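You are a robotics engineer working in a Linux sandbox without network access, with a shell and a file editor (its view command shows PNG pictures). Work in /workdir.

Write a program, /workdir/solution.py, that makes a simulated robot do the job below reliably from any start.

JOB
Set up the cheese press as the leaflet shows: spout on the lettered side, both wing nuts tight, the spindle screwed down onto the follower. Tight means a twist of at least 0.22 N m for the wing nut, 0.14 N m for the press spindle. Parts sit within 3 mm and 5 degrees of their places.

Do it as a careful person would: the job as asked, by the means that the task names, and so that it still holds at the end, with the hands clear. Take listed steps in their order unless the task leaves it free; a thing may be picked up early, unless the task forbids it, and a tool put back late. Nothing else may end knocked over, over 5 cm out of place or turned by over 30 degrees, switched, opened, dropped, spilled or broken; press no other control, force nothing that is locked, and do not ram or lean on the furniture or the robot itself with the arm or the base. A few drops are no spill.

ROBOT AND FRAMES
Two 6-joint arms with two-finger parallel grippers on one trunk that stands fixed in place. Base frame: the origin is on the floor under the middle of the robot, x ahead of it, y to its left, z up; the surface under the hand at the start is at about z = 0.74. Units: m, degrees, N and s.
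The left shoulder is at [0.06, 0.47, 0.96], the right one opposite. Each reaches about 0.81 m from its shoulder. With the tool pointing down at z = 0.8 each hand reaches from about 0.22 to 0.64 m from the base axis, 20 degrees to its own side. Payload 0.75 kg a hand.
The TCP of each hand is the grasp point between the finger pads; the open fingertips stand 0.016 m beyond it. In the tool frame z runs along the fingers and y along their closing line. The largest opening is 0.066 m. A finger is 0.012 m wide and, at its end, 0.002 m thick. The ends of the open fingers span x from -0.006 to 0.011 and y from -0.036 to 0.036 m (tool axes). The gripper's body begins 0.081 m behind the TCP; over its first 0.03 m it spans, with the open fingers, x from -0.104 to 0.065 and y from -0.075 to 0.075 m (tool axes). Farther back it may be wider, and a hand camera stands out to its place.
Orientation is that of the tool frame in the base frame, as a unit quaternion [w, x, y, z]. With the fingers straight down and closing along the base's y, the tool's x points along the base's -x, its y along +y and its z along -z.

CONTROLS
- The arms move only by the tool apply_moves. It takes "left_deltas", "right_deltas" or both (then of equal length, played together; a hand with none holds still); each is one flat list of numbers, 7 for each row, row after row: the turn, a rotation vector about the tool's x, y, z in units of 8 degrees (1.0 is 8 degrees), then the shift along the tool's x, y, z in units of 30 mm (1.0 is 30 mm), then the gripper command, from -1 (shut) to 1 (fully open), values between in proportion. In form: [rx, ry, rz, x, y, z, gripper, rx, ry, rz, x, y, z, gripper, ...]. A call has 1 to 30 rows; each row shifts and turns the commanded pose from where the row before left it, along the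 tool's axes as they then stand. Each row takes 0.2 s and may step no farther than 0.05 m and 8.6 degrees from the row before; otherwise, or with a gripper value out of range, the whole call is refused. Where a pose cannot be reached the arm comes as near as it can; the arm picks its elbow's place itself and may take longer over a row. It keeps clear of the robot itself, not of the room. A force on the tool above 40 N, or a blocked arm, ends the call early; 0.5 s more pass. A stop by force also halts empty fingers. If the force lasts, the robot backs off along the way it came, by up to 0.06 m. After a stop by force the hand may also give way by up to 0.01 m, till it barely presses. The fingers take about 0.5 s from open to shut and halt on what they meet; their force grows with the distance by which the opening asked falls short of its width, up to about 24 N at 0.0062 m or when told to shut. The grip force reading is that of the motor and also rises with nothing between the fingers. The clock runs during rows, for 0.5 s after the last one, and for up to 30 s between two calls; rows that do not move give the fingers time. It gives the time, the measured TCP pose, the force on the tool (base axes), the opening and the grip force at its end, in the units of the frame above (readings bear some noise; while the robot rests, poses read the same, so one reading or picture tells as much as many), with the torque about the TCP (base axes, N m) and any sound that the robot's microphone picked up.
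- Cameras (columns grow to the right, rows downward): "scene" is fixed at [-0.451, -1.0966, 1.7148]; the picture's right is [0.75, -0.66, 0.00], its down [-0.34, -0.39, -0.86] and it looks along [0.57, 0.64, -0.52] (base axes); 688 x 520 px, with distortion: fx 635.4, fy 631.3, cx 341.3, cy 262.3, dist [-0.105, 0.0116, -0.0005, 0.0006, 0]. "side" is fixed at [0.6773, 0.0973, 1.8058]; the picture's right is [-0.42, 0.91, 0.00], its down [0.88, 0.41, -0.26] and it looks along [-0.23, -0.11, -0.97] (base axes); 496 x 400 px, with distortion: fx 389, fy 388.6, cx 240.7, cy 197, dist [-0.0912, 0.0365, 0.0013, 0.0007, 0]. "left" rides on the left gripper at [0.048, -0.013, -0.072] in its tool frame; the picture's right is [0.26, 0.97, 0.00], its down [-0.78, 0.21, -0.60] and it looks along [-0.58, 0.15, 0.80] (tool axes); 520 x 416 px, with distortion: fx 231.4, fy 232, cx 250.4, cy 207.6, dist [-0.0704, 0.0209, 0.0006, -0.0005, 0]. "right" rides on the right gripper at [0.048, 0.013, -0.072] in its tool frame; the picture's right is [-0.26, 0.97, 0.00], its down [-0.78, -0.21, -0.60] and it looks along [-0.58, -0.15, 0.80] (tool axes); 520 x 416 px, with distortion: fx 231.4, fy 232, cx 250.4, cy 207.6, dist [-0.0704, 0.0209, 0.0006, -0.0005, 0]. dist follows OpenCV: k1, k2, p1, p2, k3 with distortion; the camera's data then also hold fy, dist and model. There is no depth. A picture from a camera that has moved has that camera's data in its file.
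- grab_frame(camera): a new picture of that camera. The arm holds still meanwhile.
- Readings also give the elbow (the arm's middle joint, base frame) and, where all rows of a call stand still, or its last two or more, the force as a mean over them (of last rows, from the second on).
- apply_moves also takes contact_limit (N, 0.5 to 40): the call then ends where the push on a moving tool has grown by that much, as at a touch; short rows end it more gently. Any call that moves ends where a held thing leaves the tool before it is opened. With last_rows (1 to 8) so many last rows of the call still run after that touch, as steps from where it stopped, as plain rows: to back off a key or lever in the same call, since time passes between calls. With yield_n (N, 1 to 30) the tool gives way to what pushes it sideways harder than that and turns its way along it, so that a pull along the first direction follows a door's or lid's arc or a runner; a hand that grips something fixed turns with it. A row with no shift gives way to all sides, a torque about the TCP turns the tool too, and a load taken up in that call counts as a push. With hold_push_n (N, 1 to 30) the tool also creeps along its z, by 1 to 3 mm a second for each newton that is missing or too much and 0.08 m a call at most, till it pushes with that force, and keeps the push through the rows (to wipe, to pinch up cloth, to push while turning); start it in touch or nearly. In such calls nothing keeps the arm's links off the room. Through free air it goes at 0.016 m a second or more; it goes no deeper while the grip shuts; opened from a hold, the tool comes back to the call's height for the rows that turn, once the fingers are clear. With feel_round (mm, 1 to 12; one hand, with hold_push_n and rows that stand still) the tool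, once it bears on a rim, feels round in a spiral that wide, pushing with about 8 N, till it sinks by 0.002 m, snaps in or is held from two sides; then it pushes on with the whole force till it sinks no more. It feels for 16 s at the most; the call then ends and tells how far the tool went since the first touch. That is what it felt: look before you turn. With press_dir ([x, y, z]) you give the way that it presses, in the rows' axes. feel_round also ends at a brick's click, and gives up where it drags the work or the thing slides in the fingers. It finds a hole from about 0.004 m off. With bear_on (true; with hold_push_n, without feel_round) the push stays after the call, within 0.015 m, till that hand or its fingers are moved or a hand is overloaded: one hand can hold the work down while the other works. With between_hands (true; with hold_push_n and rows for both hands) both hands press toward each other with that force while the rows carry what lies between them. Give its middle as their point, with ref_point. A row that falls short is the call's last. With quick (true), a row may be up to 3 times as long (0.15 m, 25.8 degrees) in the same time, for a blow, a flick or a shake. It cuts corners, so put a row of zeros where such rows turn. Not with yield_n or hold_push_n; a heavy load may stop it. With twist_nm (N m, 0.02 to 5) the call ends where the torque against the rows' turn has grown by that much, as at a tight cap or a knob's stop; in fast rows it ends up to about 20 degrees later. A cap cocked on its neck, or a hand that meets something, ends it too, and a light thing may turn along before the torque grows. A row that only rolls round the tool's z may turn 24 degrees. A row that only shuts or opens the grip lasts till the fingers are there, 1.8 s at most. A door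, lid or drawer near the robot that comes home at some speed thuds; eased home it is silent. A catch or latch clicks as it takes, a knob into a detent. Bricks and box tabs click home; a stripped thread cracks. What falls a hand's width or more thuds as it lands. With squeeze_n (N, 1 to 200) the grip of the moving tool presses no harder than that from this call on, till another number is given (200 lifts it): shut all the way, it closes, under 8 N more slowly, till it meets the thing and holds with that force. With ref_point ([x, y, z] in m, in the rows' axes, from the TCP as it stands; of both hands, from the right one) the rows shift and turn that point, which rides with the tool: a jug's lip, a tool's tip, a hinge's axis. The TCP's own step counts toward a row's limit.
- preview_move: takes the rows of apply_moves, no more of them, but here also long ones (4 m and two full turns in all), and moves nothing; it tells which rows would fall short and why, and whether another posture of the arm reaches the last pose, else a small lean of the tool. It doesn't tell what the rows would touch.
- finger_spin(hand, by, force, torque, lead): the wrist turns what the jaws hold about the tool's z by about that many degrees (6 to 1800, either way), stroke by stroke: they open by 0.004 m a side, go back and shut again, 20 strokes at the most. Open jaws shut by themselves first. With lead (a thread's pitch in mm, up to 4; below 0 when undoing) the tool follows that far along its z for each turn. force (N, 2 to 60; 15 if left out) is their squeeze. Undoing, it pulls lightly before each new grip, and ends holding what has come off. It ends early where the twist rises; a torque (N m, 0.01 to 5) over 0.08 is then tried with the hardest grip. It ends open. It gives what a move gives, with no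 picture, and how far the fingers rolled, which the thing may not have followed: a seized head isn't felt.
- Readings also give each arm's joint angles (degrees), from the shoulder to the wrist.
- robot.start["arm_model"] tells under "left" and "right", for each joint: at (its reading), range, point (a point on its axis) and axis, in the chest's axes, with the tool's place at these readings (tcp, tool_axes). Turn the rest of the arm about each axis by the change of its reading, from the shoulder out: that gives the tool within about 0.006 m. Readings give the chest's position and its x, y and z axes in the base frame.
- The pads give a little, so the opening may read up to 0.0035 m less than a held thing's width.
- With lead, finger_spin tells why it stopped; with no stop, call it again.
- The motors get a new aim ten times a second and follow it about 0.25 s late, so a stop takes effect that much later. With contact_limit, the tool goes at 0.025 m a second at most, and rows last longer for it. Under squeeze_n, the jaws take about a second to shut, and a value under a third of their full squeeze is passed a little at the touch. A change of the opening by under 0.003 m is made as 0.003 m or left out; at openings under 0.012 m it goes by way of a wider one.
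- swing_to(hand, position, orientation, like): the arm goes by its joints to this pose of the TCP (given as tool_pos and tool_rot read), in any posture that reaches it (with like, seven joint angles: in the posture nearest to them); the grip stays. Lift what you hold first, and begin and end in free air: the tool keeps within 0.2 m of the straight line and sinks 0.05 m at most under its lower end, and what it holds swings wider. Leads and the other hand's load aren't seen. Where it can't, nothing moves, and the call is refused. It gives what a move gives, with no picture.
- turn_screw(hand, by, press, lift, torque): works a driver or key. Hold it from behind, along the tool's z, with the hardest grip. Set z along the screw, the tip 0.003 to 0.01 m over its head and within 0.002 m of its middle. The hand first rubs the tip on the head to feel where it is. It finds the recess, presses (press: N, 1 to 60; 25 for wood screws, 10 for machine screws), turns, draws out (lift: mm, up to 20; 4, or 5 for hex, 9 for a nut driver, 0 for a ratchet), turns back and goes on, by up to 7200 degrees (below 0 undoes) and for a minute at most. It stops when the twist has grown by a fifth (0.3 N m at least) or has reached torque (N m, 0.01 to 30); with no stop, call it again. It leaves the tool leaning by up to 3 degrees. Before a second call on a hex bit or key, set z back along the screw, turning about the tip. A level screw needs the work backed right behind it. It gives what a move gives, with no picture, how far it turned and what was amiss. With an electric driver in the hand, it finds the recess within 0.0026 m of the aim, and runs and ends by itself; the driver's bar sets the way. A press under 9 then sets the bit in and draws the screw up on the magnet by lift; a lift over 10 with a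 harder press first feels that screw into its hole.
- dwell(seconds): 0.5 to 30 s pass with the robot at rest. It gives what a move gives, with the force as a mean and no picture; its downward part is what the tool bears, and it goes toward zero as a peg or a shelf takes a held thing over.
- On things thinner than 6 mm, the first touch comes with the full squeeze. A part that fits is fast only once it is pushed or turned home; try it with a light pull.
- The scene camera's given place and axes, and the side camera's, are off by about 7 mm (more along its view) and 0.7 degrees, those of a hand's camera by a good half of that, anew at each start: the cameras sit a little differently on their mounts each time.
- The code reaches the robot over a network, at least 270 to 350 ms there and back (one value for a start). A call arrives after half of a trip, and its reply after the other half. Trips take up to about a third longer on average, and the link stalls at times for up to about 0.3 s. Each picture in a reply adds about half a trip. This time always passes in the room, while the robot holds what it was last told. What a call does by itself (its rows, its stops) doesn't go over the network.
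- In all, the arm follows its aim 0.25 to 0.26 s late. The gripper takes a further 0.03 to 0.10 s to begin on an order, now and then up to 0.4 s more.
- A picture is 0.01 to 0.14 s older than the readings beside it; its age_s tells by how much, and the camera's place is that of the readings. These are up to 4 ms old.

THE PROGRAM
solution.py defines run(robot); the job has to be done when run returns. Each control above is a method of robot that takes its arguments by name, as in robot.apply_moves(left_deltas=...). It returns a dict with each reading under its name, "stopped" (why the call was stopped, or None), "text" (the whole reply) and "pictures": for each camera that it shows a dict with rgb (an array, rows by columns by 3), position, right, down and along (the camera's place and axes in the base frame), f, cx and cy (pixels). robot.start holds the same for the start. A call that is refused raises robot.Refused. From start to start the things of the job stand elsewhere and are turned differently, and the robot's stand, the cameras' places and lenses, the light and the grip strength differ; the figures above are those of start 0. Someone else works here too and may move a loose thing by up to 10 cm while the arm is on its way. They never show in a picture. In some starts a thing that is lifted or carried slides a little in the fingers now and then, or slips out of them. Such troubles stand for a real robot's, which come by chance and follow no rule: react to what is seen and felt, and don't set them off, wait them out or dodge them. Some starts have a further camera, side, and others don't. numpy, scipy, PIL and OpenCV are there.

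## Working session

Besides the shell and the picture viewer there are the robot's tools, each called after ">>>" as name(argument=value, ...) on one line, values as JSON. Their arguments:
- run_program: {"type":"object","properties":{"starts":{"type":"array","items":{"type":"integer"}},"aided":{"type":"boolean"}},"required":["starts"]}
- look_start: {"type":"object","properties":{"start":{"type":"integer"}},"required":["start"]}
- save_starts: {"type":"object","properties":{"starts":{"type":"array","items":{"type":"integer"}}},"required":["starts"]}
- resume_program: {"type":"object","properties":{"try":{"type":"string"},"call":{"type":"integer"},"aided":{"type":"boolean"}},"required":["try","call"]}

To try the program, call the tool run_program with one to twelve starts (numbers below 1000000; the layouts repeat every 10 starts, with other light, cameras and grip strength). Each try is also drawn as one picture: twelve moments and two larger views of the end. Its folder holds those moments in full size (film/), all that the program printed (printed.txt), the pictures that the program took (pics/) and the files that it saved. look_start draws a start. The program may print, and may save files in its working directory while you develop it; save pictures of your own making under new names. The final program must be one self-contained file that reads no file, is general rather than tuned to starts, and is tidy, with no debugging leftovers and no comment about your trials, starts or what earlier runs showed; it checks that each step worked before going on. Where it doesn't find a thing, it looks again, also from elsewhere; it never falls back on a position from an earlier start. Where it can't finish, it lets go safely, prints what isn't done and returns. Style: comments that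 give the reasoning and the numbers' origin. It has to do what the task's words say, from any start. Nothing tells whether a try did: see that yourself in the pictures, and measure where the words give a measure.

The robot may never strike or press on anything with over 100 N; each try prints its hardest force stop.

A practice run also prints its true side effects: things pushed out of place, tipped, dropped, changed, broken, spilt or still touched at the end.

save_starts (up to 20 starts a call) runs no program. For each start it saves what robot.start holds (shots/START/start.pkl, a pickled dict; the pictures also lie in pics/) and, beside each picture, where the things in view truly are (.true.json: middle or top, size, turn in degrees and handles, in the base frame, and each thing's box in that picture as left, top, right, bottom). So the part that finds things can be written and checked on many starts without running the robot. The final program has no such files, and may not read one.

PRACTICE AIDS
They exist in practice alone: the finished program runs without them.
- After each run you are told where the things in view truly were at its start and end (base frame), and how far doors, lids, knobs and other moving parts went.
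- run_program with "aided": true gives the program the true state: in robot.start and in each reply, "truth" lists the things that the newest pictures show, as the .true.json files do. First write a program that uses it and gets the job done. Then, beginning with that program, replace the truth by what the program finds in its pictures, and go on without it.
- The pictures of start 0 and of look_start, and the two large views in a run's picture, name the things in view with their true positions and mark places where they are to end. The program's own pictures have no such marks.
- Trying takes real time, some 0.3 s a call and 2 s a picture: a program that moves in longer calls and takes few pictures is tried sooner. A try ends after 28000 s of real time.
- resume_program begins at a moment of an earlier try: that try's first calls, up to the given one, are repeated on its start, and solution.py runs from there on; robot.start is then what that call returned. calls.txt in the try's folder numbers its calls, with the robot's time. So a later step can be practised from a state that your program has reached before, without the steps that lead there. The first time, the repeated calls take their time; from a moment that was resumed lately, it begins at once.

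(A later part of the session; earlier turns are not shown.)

View /workdir/v/a.png

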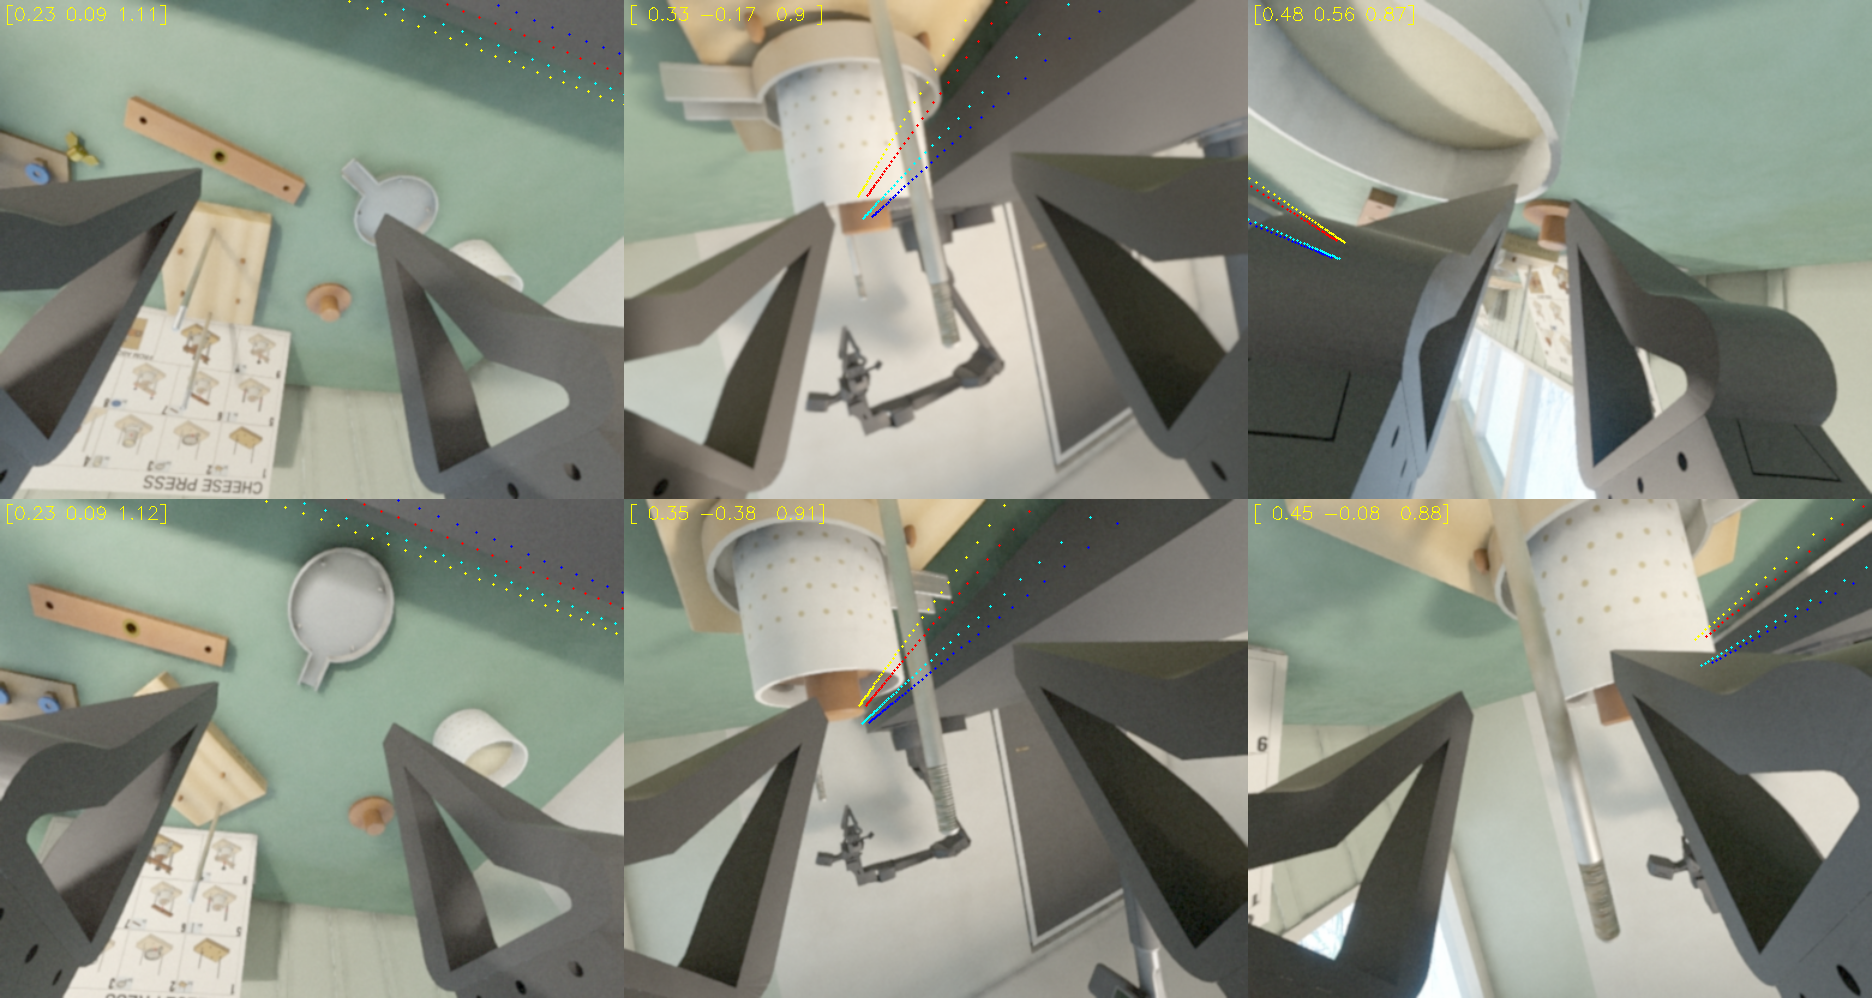

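```bash
cd /workdir; wc -l src/* dev/*; cat src/a_geometry.py src/b_shapes.py
```

```text
   125 src/a_geometry.py
   246 src/b_shapes.py
   247 src/c_view.py
   172 src/d_hand.py
    78 src/f_scene.py
   117 src/g_skills.py
    82 src/h_drag.py
    28 src/i_parts.py
   138 src/j_job.py
    27 dev/b1.py
     3 dev/build.sh
  2863 dev/cal.pkl
    15 dev/calls.py
    66 dev/devlib.py
    12 dev/draw.py
    16 dev/e1.py
    19 dev/e2.py
    25 dev/e3.py
    12 dev/e4.py
    19 dev/f1.py
    33 dev/f2.py
     9 dev/lag.py
    21 dev/m1.py
    22 dev/m2.py
    36 dev/m3.py
    39 dev/m4.py
    62 dev/m5.py
    38 dev/m6.py
    14 dev/mont.py
     6 dev/om.py
    22 dev/replay010.py
    16 dev/t1.py
    19 dev/t2.py
    22 dev/t3.py
    43 dev/t4.py
    16 dev/t5.py
    15 dev/t6.py
    14 dev/t7.py
    62 dev/tail.py
    39 dev/x1.py
    28 dev/x2.py
    17 dev/x3.py
    25 dev/x4.py
    64 dev/x_lib.py
   151 dev/x_vis.py
    12 dev/zoom.py
  5155 total
"""Sets up the cheese press with two soft arms and their hand cameras."""
import functools
import itertools
from collections import namedtuple

import cv2
import numpy as np
from scipy.spatial import ConvexHull, cKDTree
from scipy.spatial.transform import Rotation

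# ---------------------------------------------------------------- geometry
# Poses are 4x4 matrices. A twist is a small shift (m) and turn (rad) in one 6-vector.

X, Y, Z = np.eye(3)
TABLE = 0.74
inv = np.linalg.inv
norm = np.linalg.norm


class Trouble(Exception):
    """A step did not work; the text says what was seen."""


def shift(*offset):
    pose = np.eye(4)
    pose[:3, 3] = np.ravel(offset)
    return pose


def turn(axis, degrees):
    pose = np.eye(4)
    pose[:3, :3] = cv2.Rodrigues(np.radians(degrees) * np.asarray(axis, float))[0]
    return pose


def place(pose, points):
    return points @ pose[:3, :3].T + pose[:3, 3]


def nudged(pose, twist):
    """The pose shifted, and turned about its own origin, in the axes that it is given in."""
    result = turn(twist[3:], np.degrees(1)) @ pose
    result[:3, 3] = pose[:3, 3] + twist[:3]
    return result


def twist_between(start, end):
    return np.r_[end[:3, 3] - start[:3, 3], Rotation.from_matrix(end[:3, :3] @ start[:3, :3].T).as_rotvec()]


def cross_matrix(v):
    return np.array([[0, -v[2], v[1]], [v[2], 0, -v[0]], [-v[1], v[0], 0]])


def spread(mm, degrees):
    """Standard deviations of a twist; each argument is one number or one for each axis."""
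    return np.r_[np.ones(3) * mm / 1000, np.ones(3) * np.radians(degrees)]


def heading(vector):
    return np.degrees(np.arctan2(vector[1], vector[0]))


def angle_between(a, b):
    return np.degrees(np.arctan2(norm(np.cross(a, b)), a @ b))


def wrapped(degrees, period=360):
    return (degrees + period / 2) % period - period / 2


def pointing(azimuth, lean, roll=0):
    """A tool that points down, leans by so much towards the azimuth and is then rolled about its fingers."""
    return turn(Z, azimuth) @ turn(Y, 180 - lean) @ turn(Z, roll)


# -------------------------------------------------------------- kinematics
# Link lengths and joint ranges are those of robot.start["arm_model"]. The six angles are waist, shoulder,
# elbow, forearm roll, wrist pitch and wrist roll. The left arm reads its three roll joints with the other sign.

SHOULDER = {'left': np.array([0.06, 0.47, 0.96]), 'right': np.array([0.06, -0.47, 0.96])}
JOINT_SIGN = {'left': np.array([-1, 1, 1, -1, 1, -1]), 'right': np.ones(6)}
JOINT_AXES = (Z, Y, Y, Z, Y, Z)
LINKS = np.array([[0, 0, 0], [0.06, 0, 0.3], [0, 0, 0.3], [0, 0, 0], [0, 0, 0], [0, 0, 0.1997]])
# Some degrees inside the ranges. Elbow and wrist pitch also stay off their stretched, singular positions.
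JOINT_LOW = np.array([-120, -90, 30, -165, 12, -168])
JOINT_HIGH = np.array([120, 66, 165, 165, 120, 168])


def chain(side, angles):
    """The joints' axes, a point on each, and the tool's pose."""
    pose, axes, points = shift(SHOULDER[side]), [], []
    for axis, angle, link in zip(JOINT_AXES, angles, LINKS):
        axes.append(pose[:3, :3] @ axis)
        points.append(pose[:3, 3])
        pose = pose @ turn(axis, angle) @ shift(link)
    return np.array(axes), np.array(points), pose


def joint_angles(side, tool):
    """The angles with the elbow up and the wrist bent down, or None beyond the arm's reach."""
    upper, fore = norm(LINKS[1]), norm(LINKS[2])
    wrist = place(tool, -LINKS[5]) - SHOULDER[side]
    cosine = (wrist @ wrist - upper ** 2 - fore ** 2) / (2 * upper * fore)
    if abs(cosine) > 1:
        return None
    bend, crook = np.arccos(cosine), np.arctan2(LINKS[1, 0], LINKS[1, 2])
    lean = np.arctan2(norm(wrist[:2]), wrist[2]) - np.arctan2(fore * np.sin(bend), upper + fore * cosine)
    rest = (turn(Z, heading(wrist)) @ turn(Y, np.degrees(lean + bend))).T @ tool
    return np.r_[heading(wrist), np.degrees([lean - crook, bend + crook]), heading(rest[:2, 2]),
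                 angle_between(rest[:3, 2], Z), heading([-rest[2, 0], rest[2, 1]])]


def gravity_torques(side, angles):
    """Rough N m on each joint from upper arm, forearm and gripper; they only scale the sag."""
    axes, points, tool = chain(side, angles)
    masses = ((0.8, 0.3 * points[1] + 0.7 * points[2], 1), (0.75, 0.4 * points[2] + 0.6 * points[3], 2),
              (0.9, place(tool, np.array([-0.01, 0, -0.115])), 5))
    torques = np.zeros(6)
    for mass, centre, last in masses:
        lever = centre - points[:last + 1]
        torques[:last + 1] += 9.81 * mass * (lever[:, 0] * axes[:last + 1, 1] - lever[:, 1] * axes[:last + 1, 0])
    return torques


# ------------------------------------------------------------------ shapes

class Shape:
    """A rigid thing made of convex blocks and upright rings, with points along the edges that pictures show."""

    def __init__(self, step):
        self.step = step
        self.edge_points = self.edge_ways = self.skin = np.zeros((0, 3))
        self.blocks, self.rings, self.rounding = [], [], None

    def _edges(self, points, ways, seen):
        self.skin = np.vstack([self.skin, points])
        if seen:
            self.edge_points = np.vstack([self.edge_points, points])
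            self.edge_ways = np.vstack([self.edge_ways, ways])

    def line(self, start, end, seen=True):
        way = np.subtract(end, start)
        count = max(2, round(norm(way) / self.step))
        self._edges(start + np.outer((np.arange(count) + 0.5) / count, way), np.tile(way / norm(way), (count, 1)), seen)
        return self

    def circle(self, z, radius, x=0, y=0, seen=True):
        angles = np.linspace(0, 2 * np.pi, max(12, int(2 * np.pi * radius / self.step)), endpoint=False)
        out = np.c_[np.cos(angles), np.sin(angles), 0 * angles]
        self._edges([x, y, z] + radius * out, np.cross(Z, out), seen)
        return self

    def block(self, *layers, seen=True):
        """The convex body through these polygons, which have equally many corners."""
        layers = np.array(layers, float)
        for start, end in itertools.chain(zip(layers.reshape(-1, 3), np.roll(layers, 1, 1).reshape(-1, 3)),
                                          zip(layers[:-1].reshape(-1, 3), layers[1:].reshape(-1, 3))):
            self.line(start, end, seen)
        self.skin = np.vstack([self.skin, *layers])
        self.blocks.append(np.unique(ConvexHull(layers.reshape(-1, 3)).equations.round(7), axis=0))
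        return self

    def box(self, xs, ys, zs, seen=True):
        corners = (xs[0], ys[0]), (xs[1], ys[0]), (xs[1], ys[1]), (xs[0], ys[1])
        return self.block(*[[(x, y, z) for x, y in corners] for z in zs], seen=seen)

    def ring(self, zs, radius, bore=0, x=0, y=0, rims=(True, True), seen=True):
        for z, rim in zip(zs, rims):
            for r in filter(None, (radius, bore)):
                self.circle(z, r, x, y, seen and rim)
        for out in (X, Y, -X, -Y):
            self.line([x, y, zs[0]] + radius * out, [x, y, zs[1]] + radius * out, seen=False)
        self.rings.append((x, y, *zs, radius, bore, seen))
        return self

    def without(self, test):
        keep = ~test(*self.edge_points.T)
        self.edge_points, self.edge_ways = self.edge_points[keep], self.edge_ways[keep]
        return self

    def outline(self, eye):
        """Edge points and their directions, with the rings' outlines as they are seen from the eye."""
        points, ways = [self.edge_points], [self.edge_ways]
        for x, y, low, high, radius, _, seen in self.rings:
            if seen:
                count = max(2, round((high - low) / self.step))
                towards = np.arctan2(eye[1] - y, eye[0] - x)
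                half = np.arccos(min(1, radius / (np.hypot(eye[0] - x, eye[1] - y) + 1e-9)))
                for angle in (towards - half, towards + half):
                    foot = [x + radius * np.cos(angle), y + radius * np.sin(angle), low]
                    points.append(foot + np.outer((np.arange(count) + 0.5) / count, (high - low) * Z))
                    ways.append(np.tile(Z, (count, 1)))
        return np.vstack(points), np.vstack(ways)

    def rounded(self, points, ways, eye):
        """Moves the points on the first block's edges to where these show if they are rounded off."""
        if not self.rounding:
            return points
        planes = self.blocks[0]
        out = (abs(points @ planes[:, :3].T + planes[:, 3]) < 1e-6) @ planes[:, :3]
        grazing = np.cross(ways, eye - points)
        grazing *= np.sign((grazing * out).sum(1, keepdims=True)) / norm(grazing, axis=1, keepdims=True)
        shows = np.where((grazing * out).sum(1, keepdims=True) > 1, grazing, out / np.sqrt(2))
        return points + self.rounding * (shows - out) * (norm(out, axis=1, keepdims=True) > 1.2)

    def hides(self, points, eye, grow=-0.0002):
        """Which points have the shape, grown by so much, between themselves and the eye."""
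        way = eye - points + 1e-9
        hidden = np.zeros(len(points), bool)
        for planes in self.blocks:
            rate = way @ planes[:, :3].T
            cut = (grow - planes[:, 3] - points @ planes[:, :3].T) / rate
            hidden |= np.where(rate > 0, cut, 1).min(1, initial=1) > np.where(rate < 0, cut, 0).max(1, initial=0)
        flat = (way[:, :2] ** 2).sum(1)
        for x, y, low, high, radius, bore, _ in self.rings:
            ends = (np.array([[low - grow], [high + grow]]) - points[:, 2]) / way[:, 2]
            out = points[:, :2] - [x, y]
            nearest = -(out * way[:, :2]).sum(1) / flat
            miss = (out ** 2).sum(1) / flat - nearest ** 2
            outer, inner = (np.sqrt(np.maximum(r ** 2 / flat - miss, 0)) for r in (radius + grow, max(bore - grow, 0)))
            enter = np.maximum(np.maximum(ends.min(0), 0), nearest - outer)
            leave = np.minimum(np.minimum(ends.max(0), 1), nearest + outer)
            hidden |= (leave > enter) & ((not bore) | (enter < nearest - inner) | (leave > nearest + inner))
        return hidden

    def distance(self, points):
        """How far the nearest of the points is outside (below 0: inside); a little too low at corners."""
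        least = [(points @ planes[:, :3].T + planes[:, 3]).max(1).min() for planes in self.blocks]
        for x, y, low, high, radius, bore, _ in self.rings:
            out = np.hypot(points[:, 0] - x, points[:, 1] - y)
            across = np.maximum(out - radius, bore - out) if bore else out - radius
            least.append(np.maximum(across, np.maximum(low - points[:, 2], points[:, 2] - high)).min())
        return min(least)

    def done(self):
        self.middle = (self.skin.min(0) + self.skin.max(0)) / 2
        self.radius = norm(self.skin - self.middle, axis=1).max()
        return self


def clearance(shape, pose, other, other_pose, enough=0.03):
    apart = norm(place(pose, shape.middle) - place(other_pose, other.middle)) - shape.radius - other.radius
    if apart > enough:
        return apart
    relative = inv(other_pose) @ pose
    return min(other.distance(place(relative, shape.skin)), shape.distance(place(inv(relative), other.skin)))


# The parts' sizes, measured in close pictures. Each has its origin in the middle of its underside, z up.
ROD_X, ROD_TOP, ROD_RADIUS = 0.095, 0.2055, 0.004
BASE_HALF, BASE_TOP = (0.12, 0.08), 0.03
TUBE_LENGTH, BAR_HEIGHT, WASHER_HEIGHT, SPINDLE_LENGTH = 0.124, 0.02, 0.004, 0.074
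BOARD_TOP = 0.01
SIGNS = (-1, 1)


def both(half):
    return -half, half


def base_shape():
    """The lettering, and so the spout, is on the side of -y. Rods and pegs taper at their ends."""
    shape = Shape(0.006).box(both(BASE_HALF[0]), both(BASE_HALF[1]), (0, BASE_TOP))
    shape.rounding = 0.0025
    for sign in SIGNS:
        shape.ring((BASE_TOP, 0.2015), ROD_RADIUS, x=sign * ROD_X, rims=(True, False))
        shape.ring((0.2015, ROD_TOP), 0.003, x=sign * ROD_X, seen=False)
        for other in SIGNS:
            shape.ring((BASE_TOP, 0.038), 0.0038, x=sign * 0.0475, y=other * 0.0475, rims=(True, False))
            shape.ring((0.038, 0.042), 0.002, x=sign * 0.0475, y=other * 0.0475, seen=False)
    return shape


def tray_shape():
    """A round dish with four nubs that centre the mold; its wall is open towards the spout, along -y."""
    shape = Shape(0.004).ring((0.002, 0.0198), 0.062, 0.0588, rims=(False, True)).circle(0.0018, 0.062)
    for sign in SIGNS:
        shape.box((sign * 0.0112, sign * 0.0137), (-0.1046, -0.06), (0.0018, 0.02))
        for other in SIGNS:
            shape.ring((0.003, 0.0095), 0.0028, x=sign * 0.037, y=other * 0.037, rims=(False, False))
    shape.without(lambda x, y, z: (abs(x) < 0.016) & (y < 0) & (y > -0.0621))
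    return shape.ring((0, 0.003), 0.061, seen=False).box(both(0.0137), (-0.1046, -0.06), (0.0018, 0.003), seen=False)


def mold_shape():
    """It is filled with curd up to 58 mm."""
    shape = Shape(0.005).ring((0.058, 0.085), 0.048, 0.0448, rims=(False, True)).circle(0.0016, 0.048)
    return shape.ring((0, 0.0584), 0.048, rims=(False, False)).circle(0.0584, 0.0445)


def follower_shape():
    shape = Shape(0.004).ring((0, 0.008), 0.0435).ring((0.008, 0.0425), 0.0178, rims=(True, False))
    return shape.ring((0.0425, 0.045), 0.0155, seen=False).circle(0.045, 0.0155)


def crossbar_shape():
    shape = Shape(0.005).box(both(0.115), both(0.017), (0, BAR_HEIGHT))
    for x, radius in ((-ROD_X, 0.0045), (ROD_X, 0.0045), (0, 0.0068), (0, 0.011)):
        shape.circle(BAR_HEIGHT, radius, x)
    return shape


def nut_shape():
    """The wings lie along x."""
    shape = Shape(0.0025).ring((0, 0.0146), 0.0081, 0.004)
    wing = (0.008, 0.0037), (0.0209, 0.0101), (0.0226, 0.0209), (0.0148, 0.0228), (0.008, 0.014)
    for sign in SIGNS:
        shape.block(*[[(sign * x, y, z) for x, z in wing] for y in both(0.0014)])
    return shape


def spindle_shape(knob=((0.054, 0.014), (0.059, 0.0207), (0.071, 0.0207), (0.074, 0.0177)), stem=(.025, .0048, .0058)):
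    """A plain pilot, the thread, and an eight-sided knob with flats that face x and y."""
    shape = Shape(0.003).ring((0, 0.005), 0.003, seen=False).ring((0.005, stem[0]), stem[1], rims=(False, False))
    shape.line((-.0015, 0, 0), (.0015, 0, 0)).line((0, -.0015, 0), (0, .0015, 0))
    shape.ring((stem[0], knob[0][0]), stem[2], rims=(False, False))
    corners = np.array([place(turn(Z, 22.5 + 45 * k), X) for k in range(8)]) / np.cos(np.radians(22.5))
    return shape.block(*[corners * half + z * Z for z, half in knob])


def board_shape():
    """The parts board with the spindle's holder and the two stands that the washers lie on."""
    shape = Shape(0.007).box(both(0.11), both(0.09), (0, BOARD_TOP))
    shape.box((0.052, 0.088), (0.032, 0.068), (BOARD_TOP, 0.045)).circle(0.045, 0.007, 0.07, 0.05)
    for x in (-0.08, -0.01):
        shape.box((x - 0.005, x + 0.005), (-0.07, -0.044), (BOARD_TOP, 0.02), seen=False)
    return shape


SHAPES = {kind: shape.done() for kind, shape in {
    'base': base_shape(), 'tray': tray_shape(), 'mold': mold_shape(), 'follower': follower_shape(),
    'tube': Shape(0.004).ring((0, TUBE_LENGTH), 0.01, 0.0043), 'crossbar': crossbar_shape(),
    'washer': Shape(0.002).ring((0, WASHER_HEIGHT), 0.013, 0.00436), 'nut': nut_shape(),
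    'spindle': spindle_shape(), 'board': board_shape()}.items()}

# A finger in the tool frame as (z, x from, x to, thickness), from the hand pictures and the robot's description.
FINGER = (0.0162, -0.0013, 0.0087, 0.002), (-0.02, -0.0145, 0.0155, 0.0172), (-0.07, -0.032, 0.027, 0.04)
PAD_X = 0.003  # the middle of the fingertips
# The finger's edges that the hand camera sees against the room; y counts outwards from the pad.
FINGER_EDGES = (((0.0087, -0.0001, 0.0165), (-0.0013, -0.0004, 0.0158)),
                ((-0.0013, -0.0004, 0.0158), (-0.0233, 0.0057, -0.045)),
                ((0.0087, -0.0001, 0.0165), (0.0155, 0.0172, -0.02)))


@functools.lru_cache(100)
def fingers_shape(gap):
    shape = Shape(0.006)
    for sign in SIGNS:
        shape.block(*[[(x, sign * (gap / 2 + y), z) for x, y in ((back, 0), (front, 0), (front, thick), (back, thick))]
                      for z, back, front, thick in FINGER], seen=False)
    return shape.done()


def finger_edges(gap):
    shape = Shape(0.003)
    for sign, ends in itertools.product(SIGNS, FINGER_EDGES):
        shape.line(*[np.array([x, sign * (gap / 2 + y), z]) for x, y, z in ends])
    return shape.done()


# The gripper behind the fingers: rail, motor, the bracket on one side and the camera on the other.
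GRIPPER = (Shape(0.012).box(both(0.035), both(0.075), (-0.14, -0.07)).box(both(0.04), both(0.04), (-0.23, -0.14))
           .box((-0.11, -0.03), both(0.035), (-0.16, -0.1)).box((0.03, 0.07), both(0.035), (-0.11, -0.058)).done())

# What belongs to the robot's place: its platform, the arms' feet, and the wall behind the table.
PLATFORM_EDGE = 0.185
ROOM = (Shape(1).box((-0.4, PLATFORM_EDGE), both(0.6), (0.5, 0.81)).box((0.92, 1.2), both(1), (0.5, 2))
        .ring((0.8, 1.02), 0.09, 0, *SHOULDER['left'][:2]).ring((0.8, 1.02), 0.09, 0, *SHOULDER['right'][:2]).done())
```

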